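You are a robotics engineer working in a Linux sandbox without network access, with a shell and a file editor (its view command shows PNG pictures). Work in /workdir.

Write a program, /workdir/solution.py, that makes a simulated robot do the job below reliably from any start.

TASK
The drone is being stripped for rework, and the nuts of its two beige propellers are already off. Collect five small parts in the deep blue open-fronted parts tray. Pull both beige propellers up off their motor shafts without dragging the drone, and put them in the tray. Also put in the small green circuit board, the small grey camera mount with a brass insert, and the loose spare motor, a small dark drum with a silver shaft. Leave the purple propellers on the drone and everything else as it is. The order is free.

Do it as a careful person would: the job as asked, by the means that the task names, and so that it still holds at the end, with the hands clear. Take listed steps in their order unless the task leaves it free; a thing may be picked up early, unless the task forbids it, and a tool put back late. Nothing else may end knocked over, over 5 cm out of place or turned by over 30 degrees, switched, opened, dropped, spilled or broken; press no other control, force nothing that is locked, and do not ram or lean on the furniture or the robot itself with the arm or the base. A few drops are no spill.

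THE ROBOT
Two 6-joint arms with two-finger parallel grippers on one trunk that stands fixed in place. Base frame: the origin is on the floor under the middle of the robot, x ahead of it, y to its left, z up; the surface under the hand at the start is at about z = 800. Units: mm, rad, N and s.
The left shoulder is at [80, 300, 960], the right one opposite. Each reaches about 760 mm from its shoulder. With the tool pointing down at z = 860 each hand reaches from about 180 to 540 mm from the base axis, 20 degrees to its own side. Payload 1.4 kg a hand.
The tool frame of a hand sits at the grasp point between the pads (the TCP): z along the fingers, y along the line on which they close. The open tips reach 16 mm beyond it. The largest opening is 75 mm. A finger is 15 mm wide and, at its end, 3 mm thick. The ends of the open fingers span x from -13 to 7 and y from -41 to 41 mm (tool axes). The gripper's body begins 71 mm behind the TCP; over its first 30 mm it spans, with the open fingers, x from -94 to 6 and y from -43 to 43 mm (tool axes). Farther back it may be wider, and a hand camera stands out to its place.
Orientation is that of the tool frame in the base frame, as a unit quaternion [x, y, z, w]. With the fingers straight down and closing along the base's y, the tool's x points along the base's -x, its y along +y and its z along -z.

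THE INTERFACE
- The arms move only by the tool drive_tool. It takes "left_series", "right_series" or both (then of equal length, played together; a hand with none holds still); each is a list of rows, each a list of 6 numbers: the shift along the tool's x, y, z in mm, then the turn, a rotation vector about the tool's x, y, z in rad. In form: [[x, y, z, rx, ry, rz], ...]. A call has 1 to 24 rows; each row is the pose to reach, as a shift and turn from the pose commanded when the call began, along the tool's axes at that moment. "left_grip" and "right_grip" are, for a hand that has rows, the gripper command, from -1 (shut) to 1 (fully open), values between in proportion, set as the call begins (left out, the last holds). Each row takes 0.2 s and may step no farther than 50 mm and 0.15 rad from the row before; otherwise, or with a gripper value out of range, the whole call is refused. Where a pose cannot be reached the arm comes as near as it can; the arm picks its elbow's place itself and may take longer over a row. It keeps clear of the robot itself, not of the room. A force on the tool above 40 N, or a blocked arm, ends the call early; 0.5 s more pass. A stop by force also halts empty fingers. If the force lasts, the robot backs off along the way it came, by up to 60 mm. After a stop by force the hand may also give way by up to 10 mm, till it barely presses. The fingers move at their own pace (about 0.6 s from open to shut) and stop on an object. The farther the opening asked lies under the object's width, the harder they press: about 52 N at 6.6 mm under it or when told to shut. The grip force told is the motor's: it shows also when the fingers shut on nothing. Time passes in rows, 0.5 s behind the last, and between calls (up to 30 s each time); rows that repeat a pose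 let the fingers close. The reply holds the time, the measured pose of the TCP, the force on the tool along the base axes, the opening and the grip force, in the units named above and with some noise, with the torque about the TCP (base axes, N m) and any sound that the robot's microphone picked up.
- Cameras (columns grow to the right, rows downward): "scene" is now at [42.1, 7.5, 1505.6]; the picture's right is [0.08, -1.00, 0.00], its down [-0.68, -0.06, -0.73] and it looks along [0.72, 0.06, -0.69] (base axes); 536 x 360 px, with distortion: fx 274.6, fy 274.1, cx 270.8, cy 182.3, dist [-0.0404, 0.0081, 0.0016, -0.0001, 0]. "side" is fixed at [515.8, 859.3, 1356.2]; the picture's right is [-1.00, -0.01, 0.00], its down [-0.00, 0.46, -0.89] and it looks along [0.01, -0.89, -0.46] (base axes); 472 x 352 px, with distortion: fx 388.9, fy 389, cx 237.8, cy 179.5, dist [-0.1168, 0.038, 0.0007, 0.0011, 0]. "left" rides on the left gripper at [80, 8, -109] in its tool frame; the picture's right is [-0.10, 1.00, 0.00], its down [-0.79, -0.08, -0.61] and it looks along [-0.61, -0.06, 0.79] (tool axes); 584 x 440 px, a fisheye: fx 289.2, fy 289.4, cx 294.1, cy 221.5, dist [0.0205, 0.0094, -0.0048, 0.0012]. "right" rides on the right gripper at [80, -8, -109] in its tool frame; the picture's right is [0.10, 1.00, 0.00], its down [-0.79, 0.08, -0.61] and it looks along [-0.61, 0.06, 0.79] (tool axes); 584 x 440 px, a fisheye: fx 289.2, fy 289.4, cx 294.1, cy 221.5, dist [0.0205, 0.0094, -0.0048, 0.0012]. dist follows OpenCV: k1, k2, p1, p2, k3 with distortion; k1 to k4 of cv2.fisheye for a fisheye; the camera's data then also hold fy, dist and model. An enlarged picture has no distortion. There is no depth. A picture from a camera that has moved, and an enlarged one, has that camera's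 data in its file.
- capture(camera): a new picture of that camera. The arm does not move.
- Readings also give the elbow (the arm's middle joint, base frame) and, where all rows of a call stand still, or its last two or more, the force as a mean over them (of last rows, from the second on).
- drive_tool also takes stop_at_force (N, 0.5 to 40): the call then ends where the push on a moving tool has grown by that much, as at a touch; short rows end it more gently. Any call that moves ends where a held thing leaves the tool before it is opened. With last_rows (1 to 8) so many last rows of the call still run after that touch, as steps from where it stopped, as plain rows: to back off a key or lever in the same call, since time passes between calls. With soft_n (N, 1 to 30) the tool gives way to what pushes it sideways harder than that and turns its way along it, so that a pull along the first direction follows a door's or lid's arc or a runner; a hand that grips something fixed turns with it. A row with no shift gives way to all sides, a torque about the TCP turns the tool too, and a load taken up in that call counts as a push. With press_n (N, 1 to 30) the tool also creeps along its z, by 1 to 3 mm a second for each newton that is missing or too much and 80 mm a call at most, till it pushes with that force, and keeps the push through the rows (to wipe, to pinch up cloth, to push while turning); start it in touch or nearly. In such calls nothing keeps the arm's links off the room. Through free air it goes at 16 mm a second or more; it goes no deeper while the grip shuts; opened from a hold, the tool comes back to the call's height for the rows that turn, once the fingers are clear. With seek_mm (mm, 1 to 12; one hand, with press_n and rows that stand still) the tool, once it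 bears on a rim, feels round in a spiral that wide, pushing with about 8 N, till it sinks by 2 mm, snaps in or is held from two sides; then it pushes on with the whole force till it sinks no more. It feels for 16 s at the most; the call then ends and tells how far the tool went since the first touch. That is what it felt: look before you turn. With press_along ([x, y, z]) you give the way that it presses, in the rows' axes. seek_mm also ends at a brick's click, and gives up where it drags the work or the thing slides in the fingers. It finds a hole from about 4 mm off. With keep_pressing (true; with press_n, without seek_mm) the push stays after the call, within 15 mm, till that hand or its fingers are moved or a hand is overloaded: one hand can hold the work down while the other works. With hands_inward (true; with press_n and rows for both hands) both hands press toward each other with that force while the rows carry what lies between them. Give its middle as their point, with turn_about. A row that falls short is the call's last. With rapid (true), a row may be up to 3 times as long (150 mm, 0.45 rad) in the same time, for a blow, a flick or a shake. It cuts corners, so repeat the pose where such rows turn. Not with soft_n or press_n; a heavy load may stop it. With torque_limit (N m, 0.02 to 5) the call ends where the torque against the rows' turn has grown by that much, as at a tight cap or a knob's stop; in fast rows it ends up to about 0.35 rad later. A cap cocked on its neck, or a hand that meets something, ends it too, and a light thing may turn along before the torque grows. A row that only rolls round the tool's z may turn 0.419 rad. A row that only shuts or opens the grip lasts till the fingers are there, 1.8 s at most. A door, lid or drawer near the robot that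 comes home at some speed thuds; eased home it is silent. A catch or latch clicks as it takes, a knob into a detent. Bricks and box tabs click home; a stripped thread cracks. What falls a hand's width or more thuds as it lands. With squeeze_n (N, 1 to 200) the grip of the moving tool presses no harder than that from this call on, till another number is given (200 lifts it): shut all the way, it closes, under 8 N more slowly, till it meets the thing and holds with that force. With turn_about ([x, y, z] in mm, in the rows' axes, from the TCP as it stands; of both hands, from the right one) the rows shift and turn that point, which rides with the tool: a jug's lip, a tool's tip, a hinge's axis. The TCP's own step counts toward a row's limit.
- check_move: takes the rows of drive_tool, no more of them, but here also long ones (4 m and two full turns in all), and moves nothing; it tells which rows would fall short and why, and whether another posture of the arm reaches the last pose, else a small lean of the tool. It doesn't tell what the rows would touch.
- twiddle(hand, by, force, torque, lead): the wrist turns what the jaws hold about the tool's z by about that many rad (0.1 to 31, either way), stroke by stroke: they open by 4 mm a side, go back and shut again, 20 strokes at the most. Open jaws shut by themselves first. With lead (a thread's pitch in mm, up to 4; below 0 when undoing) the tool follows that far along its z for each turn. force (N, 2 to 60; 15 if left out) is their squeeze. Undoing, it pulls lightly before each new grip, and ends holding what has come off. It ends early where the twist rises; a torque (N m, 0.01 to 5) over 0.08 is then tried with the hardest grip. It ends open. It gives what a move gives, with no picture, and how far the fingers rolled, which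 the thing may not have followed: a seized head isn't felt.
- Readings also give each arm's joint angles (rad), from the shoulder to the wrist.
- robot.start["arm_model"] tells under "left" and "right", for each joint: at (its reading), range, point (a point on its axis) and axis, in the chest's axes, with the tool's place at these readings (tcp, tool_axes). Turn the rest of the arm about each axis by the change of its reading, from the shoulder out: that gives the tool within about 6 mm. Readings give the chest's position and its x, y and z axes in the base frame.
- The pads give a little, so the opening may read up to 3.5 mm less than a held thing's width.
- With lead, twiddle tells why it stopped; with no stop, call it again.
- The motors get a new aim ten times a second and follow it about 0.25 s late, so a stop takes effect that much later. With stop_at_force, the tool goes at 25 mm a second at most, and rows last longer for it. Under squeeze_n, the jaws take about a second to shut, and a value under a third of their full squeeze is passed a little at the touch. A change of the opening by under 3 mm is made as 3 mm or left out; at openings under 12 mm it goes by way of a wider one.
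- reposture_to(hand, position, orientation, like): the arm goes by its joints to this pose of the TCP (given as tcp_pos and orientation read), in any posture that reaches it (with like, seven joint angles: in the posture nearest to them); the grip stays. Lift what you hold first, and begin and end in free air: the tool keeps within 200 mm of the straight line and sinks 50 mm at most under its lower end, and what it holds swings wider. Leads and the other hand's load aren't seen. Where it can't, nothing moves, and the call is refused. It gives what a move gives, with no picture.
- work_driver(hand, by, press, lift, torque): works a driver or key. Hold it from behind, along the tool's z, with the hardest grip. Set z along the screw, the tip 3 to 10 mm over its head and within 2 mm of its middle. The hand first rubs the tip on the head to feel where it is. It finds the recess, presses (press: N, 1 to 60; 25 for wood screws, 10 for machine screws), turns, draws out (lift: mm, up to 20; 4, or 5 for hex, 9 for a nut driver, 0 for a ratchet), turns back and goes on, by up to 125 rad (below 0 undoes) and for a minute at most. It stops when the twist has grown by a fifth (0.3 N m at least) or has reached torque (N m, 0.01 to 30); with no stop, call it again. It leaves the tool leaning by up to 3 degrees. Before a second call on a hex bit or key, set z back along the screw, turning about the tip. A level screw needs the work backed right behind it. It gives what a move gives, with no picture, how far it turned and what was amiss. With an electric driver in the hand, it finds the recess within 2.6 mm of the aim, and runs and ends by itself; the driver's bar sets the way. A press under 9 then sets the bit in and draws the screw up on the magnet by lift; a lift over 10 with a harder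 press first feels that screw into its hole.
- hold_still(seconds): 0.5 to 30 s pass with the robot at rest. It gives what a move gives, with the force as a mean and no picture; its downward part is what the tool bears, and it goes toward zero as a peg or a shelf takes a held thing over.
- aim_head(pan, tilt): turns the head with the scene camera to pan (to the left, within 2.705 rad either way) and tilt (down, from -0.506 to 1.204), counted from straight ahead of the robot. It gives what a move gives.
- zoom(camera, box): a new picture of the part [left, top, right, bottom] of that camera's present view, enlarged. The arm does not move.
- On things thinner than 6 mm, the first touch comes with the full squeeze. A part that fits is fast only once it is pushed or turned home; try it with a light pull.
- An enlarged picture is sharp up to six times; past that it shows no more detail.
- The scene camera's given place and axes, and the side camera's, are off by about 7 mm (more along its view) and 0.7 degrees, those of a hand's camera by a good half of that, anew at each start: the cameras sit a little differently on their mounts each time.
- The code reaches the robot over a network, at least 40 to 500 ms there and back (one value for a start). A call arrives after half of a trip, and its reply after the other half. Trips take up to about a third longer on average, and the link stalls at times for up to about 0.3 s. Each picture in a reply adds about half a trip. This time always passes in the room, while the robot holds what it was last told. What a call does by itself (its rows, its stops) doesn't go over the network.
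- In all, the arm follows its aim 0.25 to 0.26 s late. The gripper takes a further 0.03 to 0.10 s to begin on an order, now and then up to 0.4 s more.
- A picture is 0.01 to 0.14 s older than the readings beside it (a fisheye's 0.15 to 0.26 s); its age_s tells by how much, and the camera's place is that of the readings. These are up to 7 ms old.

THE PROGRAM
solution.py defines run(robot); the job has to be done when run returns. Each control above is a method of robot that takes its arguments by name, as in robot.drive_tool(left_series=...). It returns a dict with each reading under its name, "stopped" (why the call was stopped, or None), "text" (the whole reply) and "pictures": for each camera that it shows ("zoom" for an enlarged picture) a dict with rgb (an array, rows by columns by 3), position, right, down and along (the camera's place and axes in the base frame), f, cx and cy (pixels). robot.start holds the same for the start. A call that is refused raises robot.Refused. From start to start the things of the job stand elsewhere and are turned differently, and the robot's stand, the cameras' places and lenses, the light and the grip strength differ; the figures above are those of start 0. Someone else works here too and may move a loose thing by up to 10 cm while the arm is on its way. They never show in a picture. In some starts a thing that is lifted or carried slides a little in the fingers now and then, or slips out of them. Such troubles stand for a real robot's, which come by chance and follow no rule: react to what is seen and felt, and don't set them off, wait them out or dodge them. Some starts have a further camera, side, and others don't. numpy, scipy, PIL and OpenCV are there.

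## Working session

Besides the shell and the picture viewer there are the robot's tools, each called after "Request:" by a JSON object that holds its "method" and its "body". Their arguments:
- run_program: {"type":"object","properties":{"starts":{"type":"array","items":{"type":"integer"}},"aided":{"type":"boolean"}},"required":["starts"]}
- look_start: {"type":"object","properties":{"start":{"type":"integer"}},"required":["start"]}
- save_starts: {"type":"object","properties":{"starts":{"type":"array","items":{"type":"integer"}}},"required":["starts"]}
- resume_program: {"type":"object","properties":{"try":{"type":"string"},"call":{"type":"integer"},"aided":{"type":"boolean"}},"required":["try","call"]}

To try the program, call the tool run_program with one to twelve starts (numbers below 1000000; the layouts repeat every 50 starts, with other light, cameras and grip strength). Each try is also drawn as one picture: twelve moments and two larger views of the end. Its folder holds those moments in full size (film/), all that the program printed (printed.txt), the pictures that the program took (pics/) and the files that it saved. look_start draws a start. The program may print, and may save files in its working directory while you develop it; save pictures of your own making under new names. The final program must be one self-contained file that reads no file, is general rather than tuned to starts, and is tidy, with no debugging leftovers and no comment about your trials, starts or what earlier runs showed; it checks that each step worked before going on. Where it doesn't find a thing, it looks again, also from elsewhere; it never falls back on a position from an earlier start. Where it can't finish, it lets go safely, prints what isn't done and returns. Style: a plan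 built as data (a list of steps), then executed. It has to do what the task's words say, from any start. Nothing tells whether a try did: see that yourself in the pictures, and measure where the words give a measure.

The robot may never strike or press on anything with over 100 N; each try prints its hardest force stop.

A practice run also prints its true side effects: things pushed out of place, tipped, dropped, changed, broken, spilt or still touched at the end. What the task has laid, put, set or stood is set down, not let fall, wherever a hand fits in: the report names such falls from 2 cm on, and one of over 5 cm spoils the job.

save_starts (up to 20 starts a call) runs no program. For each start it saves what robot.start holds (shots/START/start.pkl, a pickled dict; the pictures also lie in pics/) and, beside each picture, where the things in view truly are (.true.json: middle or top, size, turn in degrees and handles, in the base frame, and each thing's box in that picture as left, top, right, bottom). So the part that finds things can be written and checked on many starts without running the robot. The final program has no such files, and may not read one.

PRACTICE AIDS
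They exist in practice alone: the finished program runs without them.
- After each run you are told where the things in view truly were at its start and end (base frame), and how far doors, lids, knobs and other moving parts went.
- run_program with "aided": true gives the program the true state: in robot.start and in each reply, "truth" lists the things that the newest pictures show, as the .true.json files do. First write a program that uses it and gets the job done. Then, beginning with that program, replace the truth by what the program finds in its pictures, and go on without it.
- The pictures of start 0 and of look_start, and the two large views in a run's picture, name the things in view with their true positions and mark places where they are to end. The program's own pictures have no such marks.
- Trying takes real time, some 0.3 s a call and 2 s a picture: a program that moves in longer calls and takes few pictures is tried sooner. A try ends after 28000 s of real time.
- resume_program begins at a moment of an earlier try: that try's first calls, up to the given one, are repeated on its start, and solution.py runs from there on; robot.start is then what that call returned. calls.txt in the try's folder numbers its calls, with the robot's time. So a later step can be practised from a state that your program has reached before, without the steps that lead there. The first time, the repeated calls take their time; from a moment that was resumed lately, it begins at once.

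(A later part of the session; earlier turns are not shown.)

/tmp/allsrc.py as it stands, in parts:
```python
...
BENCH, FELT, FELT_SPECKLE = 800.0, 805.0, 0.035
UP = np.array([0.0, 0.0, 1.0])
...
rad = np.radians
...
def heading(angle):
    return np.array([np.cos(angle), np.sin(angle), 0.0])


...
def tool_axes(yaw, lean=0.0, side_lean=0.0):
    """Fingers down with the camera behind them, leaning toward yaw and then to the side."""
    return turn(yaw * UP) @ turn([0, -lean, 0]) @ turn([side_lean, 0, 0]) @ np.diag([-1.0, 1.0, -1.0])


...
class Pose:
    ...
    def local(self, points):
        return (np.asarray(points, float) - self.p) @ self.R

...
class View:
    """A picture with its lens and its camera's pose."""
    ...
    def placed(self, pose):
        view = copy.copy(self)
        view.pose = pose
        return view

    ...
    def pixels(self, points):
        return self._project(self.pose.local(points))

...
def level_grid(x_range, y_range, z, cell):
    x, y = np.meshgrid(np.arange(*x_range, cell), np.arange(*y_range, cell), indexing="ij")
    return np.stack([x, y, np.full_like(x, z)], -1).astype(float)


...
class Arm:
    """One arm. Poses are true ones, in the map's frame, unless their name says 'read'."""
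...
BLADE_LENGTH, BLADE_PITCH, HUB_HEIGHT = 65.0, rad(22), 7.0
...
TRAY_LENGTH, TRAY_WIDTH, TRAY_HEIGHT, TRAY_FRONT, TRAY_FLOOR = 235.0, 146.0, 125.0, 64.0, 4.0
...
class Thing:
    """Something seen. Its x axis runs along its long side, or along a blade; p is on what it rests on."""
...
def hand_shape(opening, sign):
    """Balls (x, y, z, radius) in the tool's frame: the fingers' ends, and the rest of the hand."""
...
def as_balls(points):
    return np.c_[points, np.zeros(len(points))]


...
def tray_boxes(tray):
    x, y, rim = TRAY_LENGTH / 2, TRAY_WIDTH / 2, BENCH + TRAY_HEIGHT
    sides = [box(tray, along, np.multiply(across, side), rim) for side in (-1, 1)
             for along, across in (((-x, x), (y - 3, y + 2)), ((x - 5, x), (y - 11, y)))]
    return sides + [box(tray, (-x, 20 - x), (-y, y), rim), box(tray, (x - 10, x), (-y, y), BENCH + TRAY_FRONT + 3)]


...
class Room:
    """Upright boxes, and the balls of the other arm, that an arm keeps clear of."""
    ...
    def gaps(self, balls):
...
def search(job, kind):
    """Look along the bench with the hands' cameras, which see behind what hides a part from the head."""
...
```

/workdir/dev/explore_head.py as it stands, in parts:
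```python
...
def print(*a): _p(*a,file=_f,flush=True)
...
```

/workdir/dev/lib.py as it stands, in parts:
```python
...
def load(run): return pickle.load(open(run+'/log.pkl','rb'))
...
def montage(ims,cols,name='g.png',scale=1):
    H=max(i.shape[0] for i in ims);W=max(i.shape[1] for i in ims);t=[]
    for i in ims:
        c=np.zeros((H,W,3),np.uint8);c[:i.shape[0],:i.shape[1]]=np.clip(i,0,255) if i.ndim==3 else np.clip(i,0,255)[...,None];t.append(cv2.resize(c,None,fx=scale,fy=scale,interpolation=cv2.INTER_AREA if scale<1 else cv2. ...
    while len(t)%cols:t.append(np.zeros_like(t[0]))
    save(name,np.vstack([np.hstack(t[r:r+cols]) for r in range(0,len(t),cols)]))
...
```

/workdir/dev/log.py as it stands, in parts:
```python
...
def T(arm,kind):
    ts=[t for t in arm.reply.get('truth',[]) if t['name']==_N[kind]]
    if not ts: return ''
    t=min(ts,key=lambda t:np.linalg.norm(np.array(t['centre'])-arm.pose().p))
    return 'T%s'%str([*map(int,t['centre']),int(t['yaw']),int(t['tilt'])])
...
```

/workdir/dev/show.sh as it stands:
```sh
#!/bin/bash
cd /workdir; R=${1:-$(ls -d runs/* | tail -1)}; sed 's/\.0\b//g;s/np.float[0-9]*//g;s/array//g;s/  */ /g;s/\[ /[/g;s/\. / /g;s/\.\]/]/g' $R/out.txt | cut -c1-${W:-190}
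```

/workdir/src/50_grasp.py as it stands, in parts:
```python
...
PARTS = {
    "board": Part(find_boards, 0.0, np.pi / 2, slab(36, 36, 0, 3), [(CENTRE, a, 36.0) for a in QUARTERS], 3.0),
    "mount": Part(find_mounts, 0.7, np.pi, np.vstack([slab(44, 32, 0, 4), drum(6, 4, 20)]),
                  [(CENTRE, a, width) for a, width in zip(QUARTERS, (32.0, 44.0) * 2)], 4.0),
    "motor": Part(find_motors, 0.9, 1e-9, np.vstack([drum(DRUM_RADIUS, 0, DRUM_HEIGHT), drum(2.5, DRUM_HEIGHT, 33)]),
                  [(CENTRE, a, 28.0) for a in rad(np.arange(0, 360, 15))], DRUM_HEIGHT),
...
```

```bash
cd /workdir; dev/show.sh runs/026_start4 | grep -vE "glide" | cut -c1-200 | head -70
```

```text
[0] SIDE left
[0] STEP find 0
[3] camera [90.3 13.7 -114.4]
[6] camera [77.6 -10.4 -104.6]
[18] seat 2 [0 0 8.3 0.2 -0.7 0 ]
[18] survey [398.7 215.1 800 ] 28 0.94 ('mount', ([460.4, -210.8, 800 ]), 135, 1.92) ('motor', ([535., -105., 800]), 0, 2.11) ('board', ([484.8, 21.6, 800 ]), 180, 0.49) ('propeller', ([662 
[18] STEP pull 12.6
[27] survey [398 215.2 800 ] 28 0.94 ('mount', ([460.4, -210.4, 800 ]), 135, 1.93) ('motor', ([535., -105., 800]), 0, 2.25) ('board', ([484.7, 21.5, 800 ]), 178, 0.51) ('propeller', ([662 , 
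[27] blade right [-1.8 -43.2 6.9] pitch 22 x [0.1 -1 -0 ] gap 31
[29] fix right [5.7 8 -2.4 0.2 -1.1 1.3] 40
[31] nofix right
[34] at [0.4 0.2 0.5 0.2 -0.3 -0.1] T[644, -274, 842, -101, 0] T[718, -172, 853, 117, 0]
[35] shut 0.5 [0.2 0.4 -1.9 1.9 -0.2 -0.6] T[645, -274, 844, -101, 1] T[719, -172, 854, 117, 0]
[36] holding [-4.7, -1, 5.3] T[721, -170, 855, 118, 1]
[36] blade left [-28.6 36 6.6] pitch 22 x [-0 1 -0.3] gap 16
[39] fix left [12.7 16.4 -12.9 0.7 1.3 2 ] 117
[41] fix left [2.9 -0.6 -0.5 0 -0 -0.5] 71
[45] at [5.4 5.6 16.8 -0.1 -2.3 2 ] T[665, -86, 842, -110, 1] T[721, -170, 854, 118, 1]
[45] shut 0 [5.4 5.6 16.8 -0.1 -2.3 2 ] T[665, -86, 842, -110, 1] T[721, -170, 854, 118, 1]
[46] eased [9.8 7.1 16.7 -0.9 -4.5 3.4] T[664, -88, 842, -116, 1] T[721, -170, 854, 118, 1]
[49] released T[666, -77, 842, -69, 1] T[721, -170, 854, 118, 1]
[50] eased [5.4 1.8 -3.8 3.1 -1.8 -0.4] T[650, -274, 842, -101, 1] T[721, -170, 854, 118, 1]
[53] released T[649, -274, 842, -102, 1] T[721, -170, 854, 118, 1]
[53] TROUBLE the left fingers missed the blade
[66] survey [398.2 215.3 800 ] 28 0.94 ('mount', ([460.4, -210.4, 800 ]), 135, 1.93) ('motor', ([535., -105., 800]), 0, 2.23) ('board', ([484.7, 21.5, 800 ]), 178, 0.51) ('propeller', ([662.
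[66] STEP pull 122.7
[75] survey [398.2 214.8 800 ] 28 0.94 ('mount', ([460.4, -210.4, 800 ]), 135, 1.93) ('motor', ([535., -105., 800]), 0, 2.23) ('board', ([484.7, 21.6, 800 ]), 178, 0.5) ('propeller', ([662.4
[75] blade right [-10.9 -41.9 6.9] pitch 22 x [-0.1 -1 -0 ] gap 31
[77] fix right [3.5 0.1 -1.8 -0.3 1.6 -0 ] 41
[79] nofix right
[81] at [-0.3 -0.7 -0.2 0.1 -0.4 -0.1] T[648, -273, 842, -109, 1] T[721, -170, 854, 118, 1]
[82] shut 0.8 [0.1 -0.6 -1.7 1.1 -0.5 -0.2] T[649, -274, 844, -109, 1] T[722, -170, 854, 119, 1]
[83] holding [-12, -0.6, 9.5] T[722, -170, 854, 119, 1]
[83] blade left [35.5 22.3 7.4] pitch 27 x [0.8 0.6 0.1] gap 25
[86] fix left [-2.2 0.3 -1.6 0.1 1.4 0 ] 87
[88] nofix left
[92] at [-1 -0.1 -1.4 -0.1 0 -0.6] T[665, -73, 842, -44, 1] T[723, -170, 855, 119, 1]
[93] TEXT heard: pop
[93] shut 0 [0 -0.9 1.6 -0.8 -0.2 -0 ] T[665, -73, 845, -46, 9] T[724, -170, 855, 119, 1]
[94] eased [0 -0.7 0.8 -1.1 -0 -0 ] T[665, -73, 845, -46, 9] T[724, -170, 855, 119, 1]
[97] released T[666, -74, 844, -50, 1] T[724, -170, 855, 119, 1]
[98] eased [2.8 -0.9 -3 1.8 -2.4 -0.6] T[652, -274, 842, -109, 1] T[724, -170, 855, 119, 1]
[101] released T[652, -274, 842, -110, 1] T[724, -170, 855, 119, 1]
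[101] TROUBLE the left fingers missed the blade
[115] survey [398.1 215 800 ] 28 0.94 ('mount', ([460.4, -210.4, 800 ]), 135, 1.93) ('motor', ([535., -105., 800]), 0, 2.17) ('board', ([484.7, 21.6, 800 ]), 178, 0.51) ('propeller', ([666.2
[124] survey [398.2 215.4 800 ] 28 0.94 ('mount', ([460.4, -210.4, 800 ]), 135, 1.93) ('motor', ([535., -105., 800]), 0, 2.24) ('board', ([484.7, 21.4, 800 ]), 178, 0.51) ('propeller', ([666
[124] NO PROP
```

```bash
cd /workdir; cat > dev/t27.py <<'EOF'
exec(open('/workdir/dev/lib.py').read())
import re
for run in sorted(glob.glob('runs/026_*')):
    txt=open(run+'/out.txt').read();st,log=load(run);out=[]
    for m in re.finditer(r'RESULT (\S+) (\S+) (\S+) lean (\d+) w (\S+) (\S+) (\S+) pics (\d+) (\d+)',txt):
        side=m[3];a,b=(log[int(m[k])-1][2]['pictures'][side]['rgb'].astype(np.float32) for k in(8,9))
        R=type('R',(),{'start':st});arm=Arm(R,side);v=View(st['pictures'][side]).placed(arm.camera)
        u,w=v.pixels(np.array([7,0,14.])).astype(int)
        A,B=(cv2.resize((x[w-35:w+35,u-45:u+45,0]-x[w-35:w+35,u-45:u+45,2]),None,fx=4,fy=4,interpolation=cv2.INTER_CUBIC) for x in(a,b))
        W=np.eye(2,3,dtype=np.float32)
        try: _,W=cv2.findTransformECC(A,B,W,cv2.MOTION_EUCLIDEAN)
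        except cv2.error: pass
        c=np.array([180,140,1]);d=(W@c-c[:2])/4/2.1
        out.append(f"{m[1][0]}{m[2]}l{m[4]}w{m[7]}:{np.linalg.norm(d):.1f}mm,{np.degrees(W[1,0]):.0f}d")
    print(run.split('t')[-1],re.search('SIDE (.)',txt)[1],*out)
EOF
python3 dev/t27.py; cat dev/layouts.py; grep -h "left the tool" runs/0*/out.txt -l | head -20
```

```text
0 l s20l7w12.8:0.0mm,0d s7l14w12.5:0.0mm,-0d s7l28w13.3:0.2mm,-1d d7l28w11.9:0.2mm,0d d20l35w12.5:0.0mm,0d
1 r s7l28w11.5:0.0mm,-0d d7l28w11.2:0.0mm,-0d d7l0w11.5:0.0mm,-0d s7l0w11.0:0.1mm,-0d d20l35w11.2:0.1mm,0d
11 r s20l0w11.2:0.0mm,-1d s7l14w11.5:0.0mm,-0d d7l28w11.2:0.0mm,0d d7l0w11.2:0.0mm,-0d s7l0w11.5:0.0mm,-0d d20l35w11.2:0.0mm,0d
13 l s7l28w11.5:0.1mm,0d d7l0w13.4:0.0mm,0d d20l35w12.3:0.3mm,3d
19 r s20l0w11.0:0.0mm,0d s7l28w11.5:0.0mm,-0d d7l28w11.2:0.0mm,0d d7l0w11.5:0.0mm,-0d s7l0w11.5:0.0mm,-0d d20l35w11.0:0.1mm,-0d
2 l s20l0w12.9:0.0mm,0d s7l28w13.2:0.0mm,-0d d7l28w11.5:1.1mm,14d d20l35w11.2:0.2mm,-0d
21 l
3 l s20l0w12.8:0.0mm,0d s7l14w13.1:0.0mm,0d s7l28w11.9:0.0mm,-0d d7l28w13.1:0.0mm,-0d d7l0w13.3:0.0mm,0d s7l0w13.3:0.0mm,-0d s50l14w12.4:0.1mm,0d d20l35w12.8:0.0mm,0d
4 l
5 l s20l7w12.2:0.0mm,-0d s7l0w13.3:0.0mm,0d d20l35w12.8:0.1mm,0d
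6 l d7l28w12.8:0.2mm,2d d20l35w11.2:0.3mm,0d
7 r s20l0w11.3:0.0mm,-0d s7l14w11.6:0.0mm,-0d s7l28w11.6:0.0mm,0d d7l28w11.6:0.0mm,-0d d7l0w11.6:0.0mm,-0d s7l0w11.6:0.0mm,-0d s50l14w11.0:0.0mm,0d d20l35w11.0:0.0mm,-0d
def layout(i):
    T=truths(i);g=lambda n:[t for t in T if t['name']==n]
    P=sorted([t for t in g('propeller') ],key=lambda t:t['centre'][0])
    b=[t for t in P if t['size'][:2]==[102.0,114.0]][0]['centre'];d=np.array([b[0]-696,b[1]+124,0])
    bn=g('parts bin')[0];th=lambda t,k:Thing(k,np.array(t['centre']),rad(t['yaw']))
    tray=Thing('tray',np.array([*bn['centre'][:2],800]),rad(bn['yaw']-90))
    parts={k:[th(t,k) for t in g(n) if t['centre'][2]!=806] for k,n in(('board','circuit board'),('mount','printed camera mount'),('motor','spare motor'))}
    return dict(d=d,A=Thing('propeller',np.array([703,70,842.])+d,rad(4)),B=Thing('propeller',np.array([698,-111,842.])+d,rad(33)),tray=tray,**{k:v[0] for k,v in parts.items() if v})
runs/007_start0/out.txt
runs/010_start0/out.txt
runs/010_start12/out.txt
runs/017_start2/out.txt
runs/019_start2/out.txt
runs/023_start2/out.txt
runs/025_start13/out.txt
runs/025_start3/out.txt
runs/025_start5/out.txt
runs/025_start6/out.txt
runs/026_start0/out.txt
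runs/026_start11/out.txt
runs/026_start13/out.txt
runs/026_start6/out.txt
```

```bash
cd /workdir; cat > dev/t28.py <<'EOF'
exec(open('/workdir/dev/lib.py').read())
ims=[]
for run,ns in (('025_start6',(90,104,118,133,272)),('026_start0',(151,156,170)),('026_start13',(139,)),('026_start6',(146,))):
    st,log=load('runs/'+run)
    R=type('R',(),{'start':st});arm=Arm(R,'left');v=View(st['pictures']['left']).placed(arm.camera)
    u,w=v.pixels(np.array([7,0,14.])).astype(int)
    for n in ns:
        im=cv2.resize(log[n-1][2]['pictures']['left']['rgb'][w-45:w+25,u-35:u+35],None,fx=4,fy=4,interpolation=cv2.INTER_CUBIC).copy()
        cv2.putText(im,f'{run} {n}',(2,14),0,.5,(255,255,0));ims.append(im)
montage(ims,5)
EOF
python3 dev/t28.py
```

```text
(no output)
```

View /workdir/view/g.png

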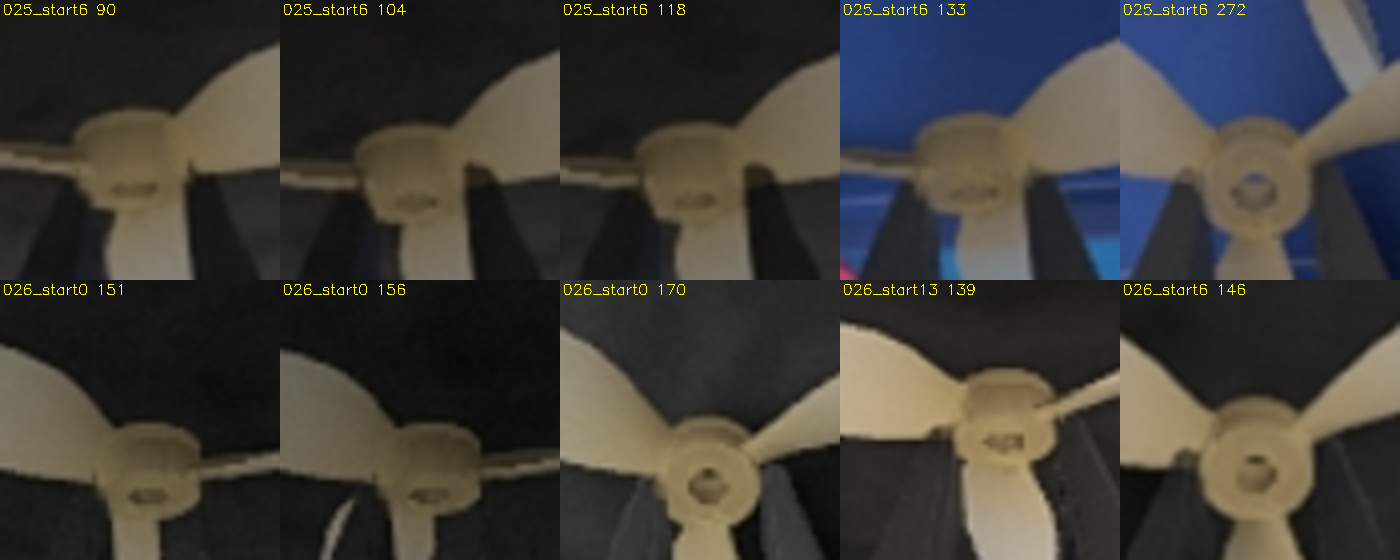

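```bash
cd /workdir; for s in 1 5 7 0 2; do dev/show.sh runs/026_start$s | grep -E "^\[[0-9]*\] blade|lift" | cut -c1-120 | sed -n '1,2p;$p'; done; cat > dev/t29.py <<'EOF'
exec(open('/workdir/dev/lib.py').read());exec(open('/workdir/dev/layouts.py').read())
def on_blade(spin,radius,sweep,flip):
    blade=heading(0);chord=-heading(spin*np.pi/2)*np.cos(BLADE_PITCH)-UP*np.sin(BLADE_PITCH)
    y,z=flip*np.cross(chord,blade),np.cos(sweep)*chord-np.sin(sweep)*blade
    R=np.array([np.cross(y,z),y,z]).T
    return Pose(radius*blade+UP*3.5-R@[-1,0,5],R)
def best(load,level,sign=1,want=10):
    spots=level_grid((-96,97),(-56,57),0,8.0).reshape(-1,1,3)
    walls=Room(tray_boxes(Thing("tray",UP*BENCH)));walls.boxes=walls.boxes[1:]
    ends,rest=hand_shape(14,sign);balls=np.vstack([load,ends,rest]);res=[]
    for half,yaw,lean,side in itertools.product((0,np.pi),rad([-30,-15,0,15,30]),rad(np.arange(-45,46,15)),rad([-36,-28,-20,20,28,36])):
        R=tool_axes(half+yaw,lean,side)
        if abs((R@level)[2])<0.55: continue
        p=balls[:,:3]@R.T;n=len(load)+len(ends)
        lift=TRAY_FLOOR-p[:n,2].min()
        if (p[n:,2]-balls[n:,3]).min()+lift<TRAY_FLOOR+8: continue
        fall=p[:len(load),2].mean()+lift-TRAY_FLOOR-3.5
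        res.append((fall,half,yaw,lean,side,p+UP*lift))
    out={}
    for fall,half,yaw,lean,side,p in sorted(res,key=lambda r:r[0]):
        if half in out: continue
        pts=p+spots
        gap=walls.gaps(np.c_[pts.reshape(-1,3)+UP*BENCH,np.tile(balls[:,3],len(spots))]).reshape(len(spots),-1).min(1)
        if gap.max()>want: out[half]=(round(fall),*np.degrees([yaw,lean,side]).round().astype(int).tolist(),spots[gap.argmax(),0,:2].astype(int).tolist(),round(gap.max()),int((gap>want).sum()))
        if len(out)==2: break
    return out
for radius in(42,32):
  for sweep in(-60,-45,-30,-15,0,15,30,45):
    for flip in(1,-1):
        h=on_blade(1,radius,rad(sweep),flip);load=as_balls(h.local(PARTS['propeller'].shape))
        o=best(load,h.R.T@UP);print(radius,sweep,flip,'hubx',round(h.local(np.zeros(3))[0]),o.get(0),o.get(np.pi),flush=True)
EOF
time python3 dev/t29.py
```

```text
[27] blade left [-24.3 29.3 7 ] pitch 26 x [-0.2 1 -0.2] gap 22
[35] blade right [-2.2 -43.2 6.9] pitch 22 x [0.1 -1 -0 ] gap 31
[54] lift [-0.4 -2.5 30.4 -0.5 2.5 -0.2] 1 T[695, -178, 871, -94, 2] T[767, -71, 853, 115, 0]
[27] blade right [-2.3 -43.2 6.9] pitch 22 x [0.1 -1 -0 ] gap 31
[36] blade left [-28.3 35.6 6.4] pitch 19 x [-0.1 1 -0.2] gap 26
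[59] lift [0.8 1.2 35.2 0.2 -0.4 0.8] 0.7 T[718, -30, 875, -89, 1] T[770, -120, 853, 119, 0]
[27] blade left [-28 34.5 6.7] pitch 21 x [-0.3 0.9 -0.1] gap 21
[36] blade right [-2.6 -43.2 6.9] pitch 22 x [0 -1 -0] gap 17
[57] lift [2.6 -1.6 34.5 -0.3 -0.1 -0.3] 0.6 T[697, -125, 874, -97, 2] T[767, -23, 853, 115, 0]
[27] blade right [-2.1 -43.2 6.9] pitch 22 x [0.1 -1 -0 ] gap 31
[35] blade left [-27.8 32.3 6.4] pitch 15 x [0.3 -0.9 0.1] gap 15
[54] lift [1.3 0.4 28.4 -0.4 0.8 0.2] 0.9 T[718, 70, 869, -89, 4] T[770, -20, 853, 119, 0]
[27] blade right [-1.8 -42.6 6.9] pitch 21 x [-0.3 0.9 0.1] gap 21
[35] blade left [-28.3 32.7 6.9] pitch 22 x [-0.6 0.8 -0 ] gap 31
[55] lift [1 1.5 34.4 -0.6 0.2 0.1] 0.6 T[670, 73, 876, -89, 1] T[720, -20, 853, 117, 0]
42 -60 1 hubx -23 (40, 0, -15, 28, [-24, 40], 14, 3) (40, 15, -15, 28, [48, -24], 12, 4)
42 -60 -1 hubx 21 (30, 0, 30, -28, [56, -40], 11, 2) (38, 15, 45, -20, [8, 16], 12, 2)
42 -45 1 hubx -32 (29, 0, -15, 28, [-24, 40], 11, 2) (29, 0, -15, 28, [40, -40], 11, 5)
42 -45 -1 hubx 30 (33, 0, 30, -28, [64, -32], 13, 4) (30, 0, 15, -28, [0, 32], 12, 2)
42 -30 1 hubx -38 (35, 0, -15, 20, [-48, 24], 17, 12) (32, -15, 0, 20, [16, -40], 12, 8)
42 -30 -1 hubx 36 (35, 0, 15, -20, [48, -24], 12, 2) (35, 0, 15, -20, [0, 24], 14, 4)
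42 -15 1 hubx -42 (33, -15, 0, 20, [-56, 40], 12, 2) (33, -15, 15, 20, [16, -32], 10, 7)
42 -15 -1 hubx 40 (43, -15, 15, -20, [24, -32], 11, 5) (43, 0, 15, -20, [0, 16], 11, 3)
42 0 1 hubx -43 (42, 0, 0, 20, [-64, 16], 11, 9) (33, -15, 15, 20, [16, -32], 12, 7)
42 0 -1 hubx 41 (42, -15, 0, -20, [8, -16], 12, 4) (42, 0, 0, -20, [16, 16], 11, 1)
42 15 1 hubx -41 (42, -15, 15, 20, [-40, 24], 10, 2) (34, -15, 30, 20, [16, -24], 15, 6)
42 15 -1 hubx 39 (47, -15, 0, -20, [0, -16], 17, 23) (47, -15, 0, -20, [24, 8], 10, 3)
42 30 1 hubx -37 (47, -30, 15, 20, [-24, 32], 15, 14) (36, -30, 45, 20, [16, -8], 12, 2)
42 30 -1 hubx 35 (43, -30, 0, -28, [40, -16], 14, 11) (49, -30, 0, -20, [24, 8], 11, 2)
42 45 1 hubx -30 (48, -15, 30, 20, [-24, 8], 13, 4) (41, -30, 45, 28, [8, -16], 13, 4)
42 45 -1 hubx 28 (49, -30, 0, -20, [0, -8], 20, 39) None
32 -60 1 hubx -18 (31, 0, -30, 20, [-48, 32], 17, 6) (31, 0, -30, 20, [56, -32], 17, 6)
32 -60 -1 hubx 16 (28, 0, 30, -28, [56, -32], 11, 2) (31, 15, 30, -20, [16, 24], 10, 1)
32 -45 1 hubx -25 (31, 0, -15, 20, [-24, 24], 19, 15) (31, 0, -15, 20, [48, -24], 19, 12)
32 -45 -1 hubx 23 (31, 0, 15, -20, [48, -32], 10, 2) (29, 0, 15, -28, [8, 32], 13, 2)
32 -30 1 hubx -29 (32, -15, 0, 20, [-56, 40], 11, 1) (32, -15, 0, 20, [16, -40], 11, 7)
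32 -30 -1 hubx 27 (35, 0, 15, -20, [48, -24], 13, 2) (35, 0, 15, -20, [8, 24], 16, 6)
32 -15 1 hubx -32 (33, -15, 0, 20, [-48, 40], 12, 3) (33, -15, 15, 20, [8, -32], 10, 8)
32 -15 -1 hubx 30 (43, -15, 15, -20, [24, -32], 11, 5) (33, 0, 0, -20, [16, 16], 11, 1)
32 0 1 hubx -33 (42, 0, 0, 20, [-48, 16], 11, 7) (33, -15, 15, 20, [8, -32], 13, 9)
32 0 -1 hubx 31 (42, -15, 0, -20, [-8, -16], 12, 5) (42, 0, 0, -20, [16, 16], 11, 2)
32 15 1 hubx -32 (42, -15, 15, 20, [-40, 24], 10, 2) (34, -15, 30, 20, [16, -24], 16, 8)
32 15 -1 hubx 30 (47, -15, 0, -20, [-8, -16], 16, 22) (47, -15, 0, -20, [32, 16], 12, 4)
32 30 1 hubx -28 (47, -30, 15, 20, [-24, 32], 14, 4) (36, -30, 45, 20, [16, -8], 14, 2)
32 30 -1 hubx 26 (43, -30, 0, -28, [56, -16], 11, 1) (49, -30, 0, -20, [32, 8], 13, 2)
32 45 1 hubx -23 (48, -15, 30, 20, [-24, 8], 13, 2) (41, -30, 45, 28, [16, -16], 13, 4)
32 45 -1 hubx 21 (49, -30, 0, -20, [-8, -8], 18, 37) (49, -30, 0, -20, [24, 0], 12, 3)
real	0m57.957s
user	0m39.636s
sys	0m18.404s
```

```bash
cd /workdir; dev/show.sh runs/026_start4 | awk -F'[][]' '$2>=37 && $2<=47' | cut -c1-170; echo; dev/show.sh runs/026_start6 | awk -F'[][]' '$2>=27 && $2<=66' | grep -vE "glide right|fix right"| cut -c1-150 | head -50; grep -c "leant" runs/02[456]*/out.txt | grep -v ":0"; python3 - <<'EOF'
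exec(open('/workdir/dev/lib.py').read())
ims=[]
for run,ns in (('026_start4',(39,41,86,88)),):
    st,log=load('runs/'+run)
    for n in ns: ims.append(log[n-1][2]['pictures']['left']['rgb'])
montage(ims,2)
EOF
```

```text
[39] fix left [12.7 16.4 -12.9 0.7 1.3 2 ] 117
[40] glide left 5 False [1.2 2.4 -0.7] [-4.3 -0.4 2.5 -7.6 -0.1 3.2] [0 0 0 0 0 0]
[41] fix left [2.9 -0.6 -0.5 0 -0 -0.5] 71
[42] glide left 4 False [3.5 1.8 10.3] [-4.2 10.8 3.7 10.3 9.1 -2.5] [-1.3 -0.1 0.8 -2.3 -0 1 ]
[43] glide left 2 False [3.4 1.5 9.9] [-3.9 10.1 2.7 12.6 7.9 -5 ] [-2.6 3.1 1.9 0.8 2.7 0.2]
[44] glide left 2 False [2.4 0.5 9.6] [-0.8 8.5 2 17.2 12.8 -4.4] [-3.7 6.2 2.7 4.6 5.1 -1.3]
[45] glide left 7 True [5.3 5.7 16.8] [-4.7 12.5 10.5 15.3 38 -12.8] [-4 8.7 3.3 9.8 8.9 -2.6]
[45] at [5.4 5.6 16.8 -0.1 -2.3 2 ] T[665, -86, 842, -110, 1] T[721, -170, 854, 118, 1]
[45] shut 0 [5.4 5.6 16.8 -0.1 -2.3 2 ] T[665, -86, 842, -110, 1] T[721, -170, 854, 118, 1]
[46] glide left 5 True [4.3 1.6 16.7] [-1.3 10.6 14.1 17.9 27.4 -6.4] [-4 8.7 3.3 9.8 8.9 -2.6]
[46] eased [9.8 7.1 16.7 -0.9 -4.5 3.4] T[664, -88, 842, -116, 1] T[721, -170, 854, 118, 1]

[27] survey [438.2 194.4 800 ] 163 0.98 ('mount', ([474.2, -75.7, 800 ]), 165, 1.89) ('motor', ([454.5, 48 , 800 ]), 0, 2.14) ('board', ([454 , -7.2, 
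[27] blade right [-2.2 -43.8 6.8] pitch 22 x [0.2 -1 -0 ] gap 30
[34] at [-0 -0.3 0.5 0 -0.2 0 ] T[696, -174, 842, -90, 0] T[768, -72, 853, 117, 0]
[35] shut 0.8 [-0.1 -0 -0.5 0.2 -0.1 -0.2] T[696, -174, 842, -90, 0] T[768, -72, 853, 117, 0]
[36] holding [-10.6, -0.9, 6.5] T[769, -73, 853, 117, 0]
[36] blade left [-23.8 26.6 6.4] pitch 15 x [0.3 -0.9 0.1] gap 11
[39] fix left [3.7 -5.2 -13.7 0.9 1.1 -2.1] 31
[40] glide left 4 False [1.2 1.3 -1.7] [-4.6 -0.5 4.1 -12.9 -8.7 -1.4] [0 0 0 0 0 0]
[41] nofix left
[42] glide left 4 False [-0.4 0.6 -2 ] [-0.3 -1.8 -1.2 -2.4 0.6 0.1] [-1.4 -0.2 1.2 -3.9 -2.6 -0.4]
[43] glide left 1 False [-0.2 0.7 -0.3] [-0.8 2.2 -1.4 -6.6 -0.6 4.3] [-1.5 -0.7 0.9 -4.6 -2.4 -0.4]
[44] glide left 6 True [-1.1 0.1 -1 ] [1.2 1 -4.9 1.9 2.9 -3.6] [-1.7 -0 0.4 -6.6 -2.6 0.9]
[44] at [-1.1 0.2 -1 0.3 0.1 0 ] T[716, 17, 842, -89, 0] T[770, -72, 853, 117, 0]
[45] shut 1.2 [-2.1 -0 -3.7 0.5 0.9 -0.1] T[717, 18, 842, -89, 1] T[770, -72, 854, 117, 1]
[46] lift [0.1 0.1 0.4 -0.4 0.1 0 ] 1.2 T[717, 18, 842, -89, 1] T[770, -72, 854, 117, 1]
[47] lift [-0.1 0.4 0.4 -0.4 -0.5 -0.1] 1.2 T[716, 18, 843, -90, 1] T[770, -72, 855, 117, 1]
[48] lift [-1.1 0.7 0.4 -0.9 -2.2 -0.4] 1.2 T[716, 18, 843, -90, 3] T[769, -71, 857, 118, 3]
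[49] TEXT the left forearm leant on something, up to 4 N
[49] lift [-1.6 0.9 -0.4 -1.5 -5.4 -0.4] 1.6 T[715, 17, 845, -90, 5] T[768, -71, 860, 118, 5]
[50] TEXT the left forearm leant on something, up to 4 N
[50] lift [-2.1 0.6 -1.1 -2.5 -8.1 -0.1] 1.6 T[715, 17, 846, -90, 8] T[767, -71, 865, 118, 8]
[51] TEXT the left forearm leant on something, up to 9 N
[51] TEXT heard: pop
[51] lift [0.5 -0.8 2.6 -5.6 -12 0.1] 1.2 T[717, 16, 854, -90, 15] T[770, -74, 864, 117, 6]
[52] TEXT the left forearm leant on something, up to 9 N
[52] lift [0.7 -1.1 2.5 -5.8 -11.7 0.1] 1.2 T[718, 16, 854, -90, 15] T[770, -74, 863, 117, 5]
[53] TEXT the left forearm leant on something, up to 9 N
[53] lift [0.1 -0.8 2 -5.9 -11.3 -0.2] 1.2 T[717, 16, 853, -90, 14] T[770, -73, 861, 117, 4]
[54] TEXT the left forearm leant on something, up to 5 N
[54] lift [-2.1 0.1 0.5 -6.2 -10.1 -0.8] 1.2 T[714, 16, 850, -91, 13] T[769, -72, 859, 118, 3]
[55] lift [-2 0.2 0.9 -4.6 -6.9 -0.7] 0.8 T[714, 16, 848, -90, 10] T[769, -72, 856, 118, 2]
[56] lift [-2.7 0.5 2.5 -3.1 -4.3 -0.8] 0.8 T[713, 17, 846, -91, 8] T[769, -71, 854, 119, 0]
[57] lift [-2.4 0.1 6.2 -2.4 -3.3 -0.4] 0.8 T[714, 17, 849, -90, 7] T[769, -71, 853, 118, 0]
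[58] lift [2.1 -1.3 28.3 -3.3 -4.5 -0.4] 0.8 T[718, 15, 874, -90, 9] T[770, -72, 853, 118, 0]
[59] glide left 3 False [-0.4 0.2 -3.1] [-0.8 -3.6 -6.6 11.4 -3.2 -5.2] [-1.7 -0 0.4 -6.6 -2.6 0.9]
[60] eased [4.7 -0.2 0.2 0.2 -2.5 -0.3] T[701, -176, 842, -87, 0] T[770, -72, 853, 118, 0]
[63] released T[701, -176, 842, -87, 0] T[770, -72, 853, 118, 0]
[64] set down at [491.8 453 829 ] pitch 33 tilt 18
[66] fix left [-3.3 -5.6 15.6 -3.5 -0.3 1.6] 435
runs/025_start6/out.txt:1
runs/026_start6/out.txt:6
```

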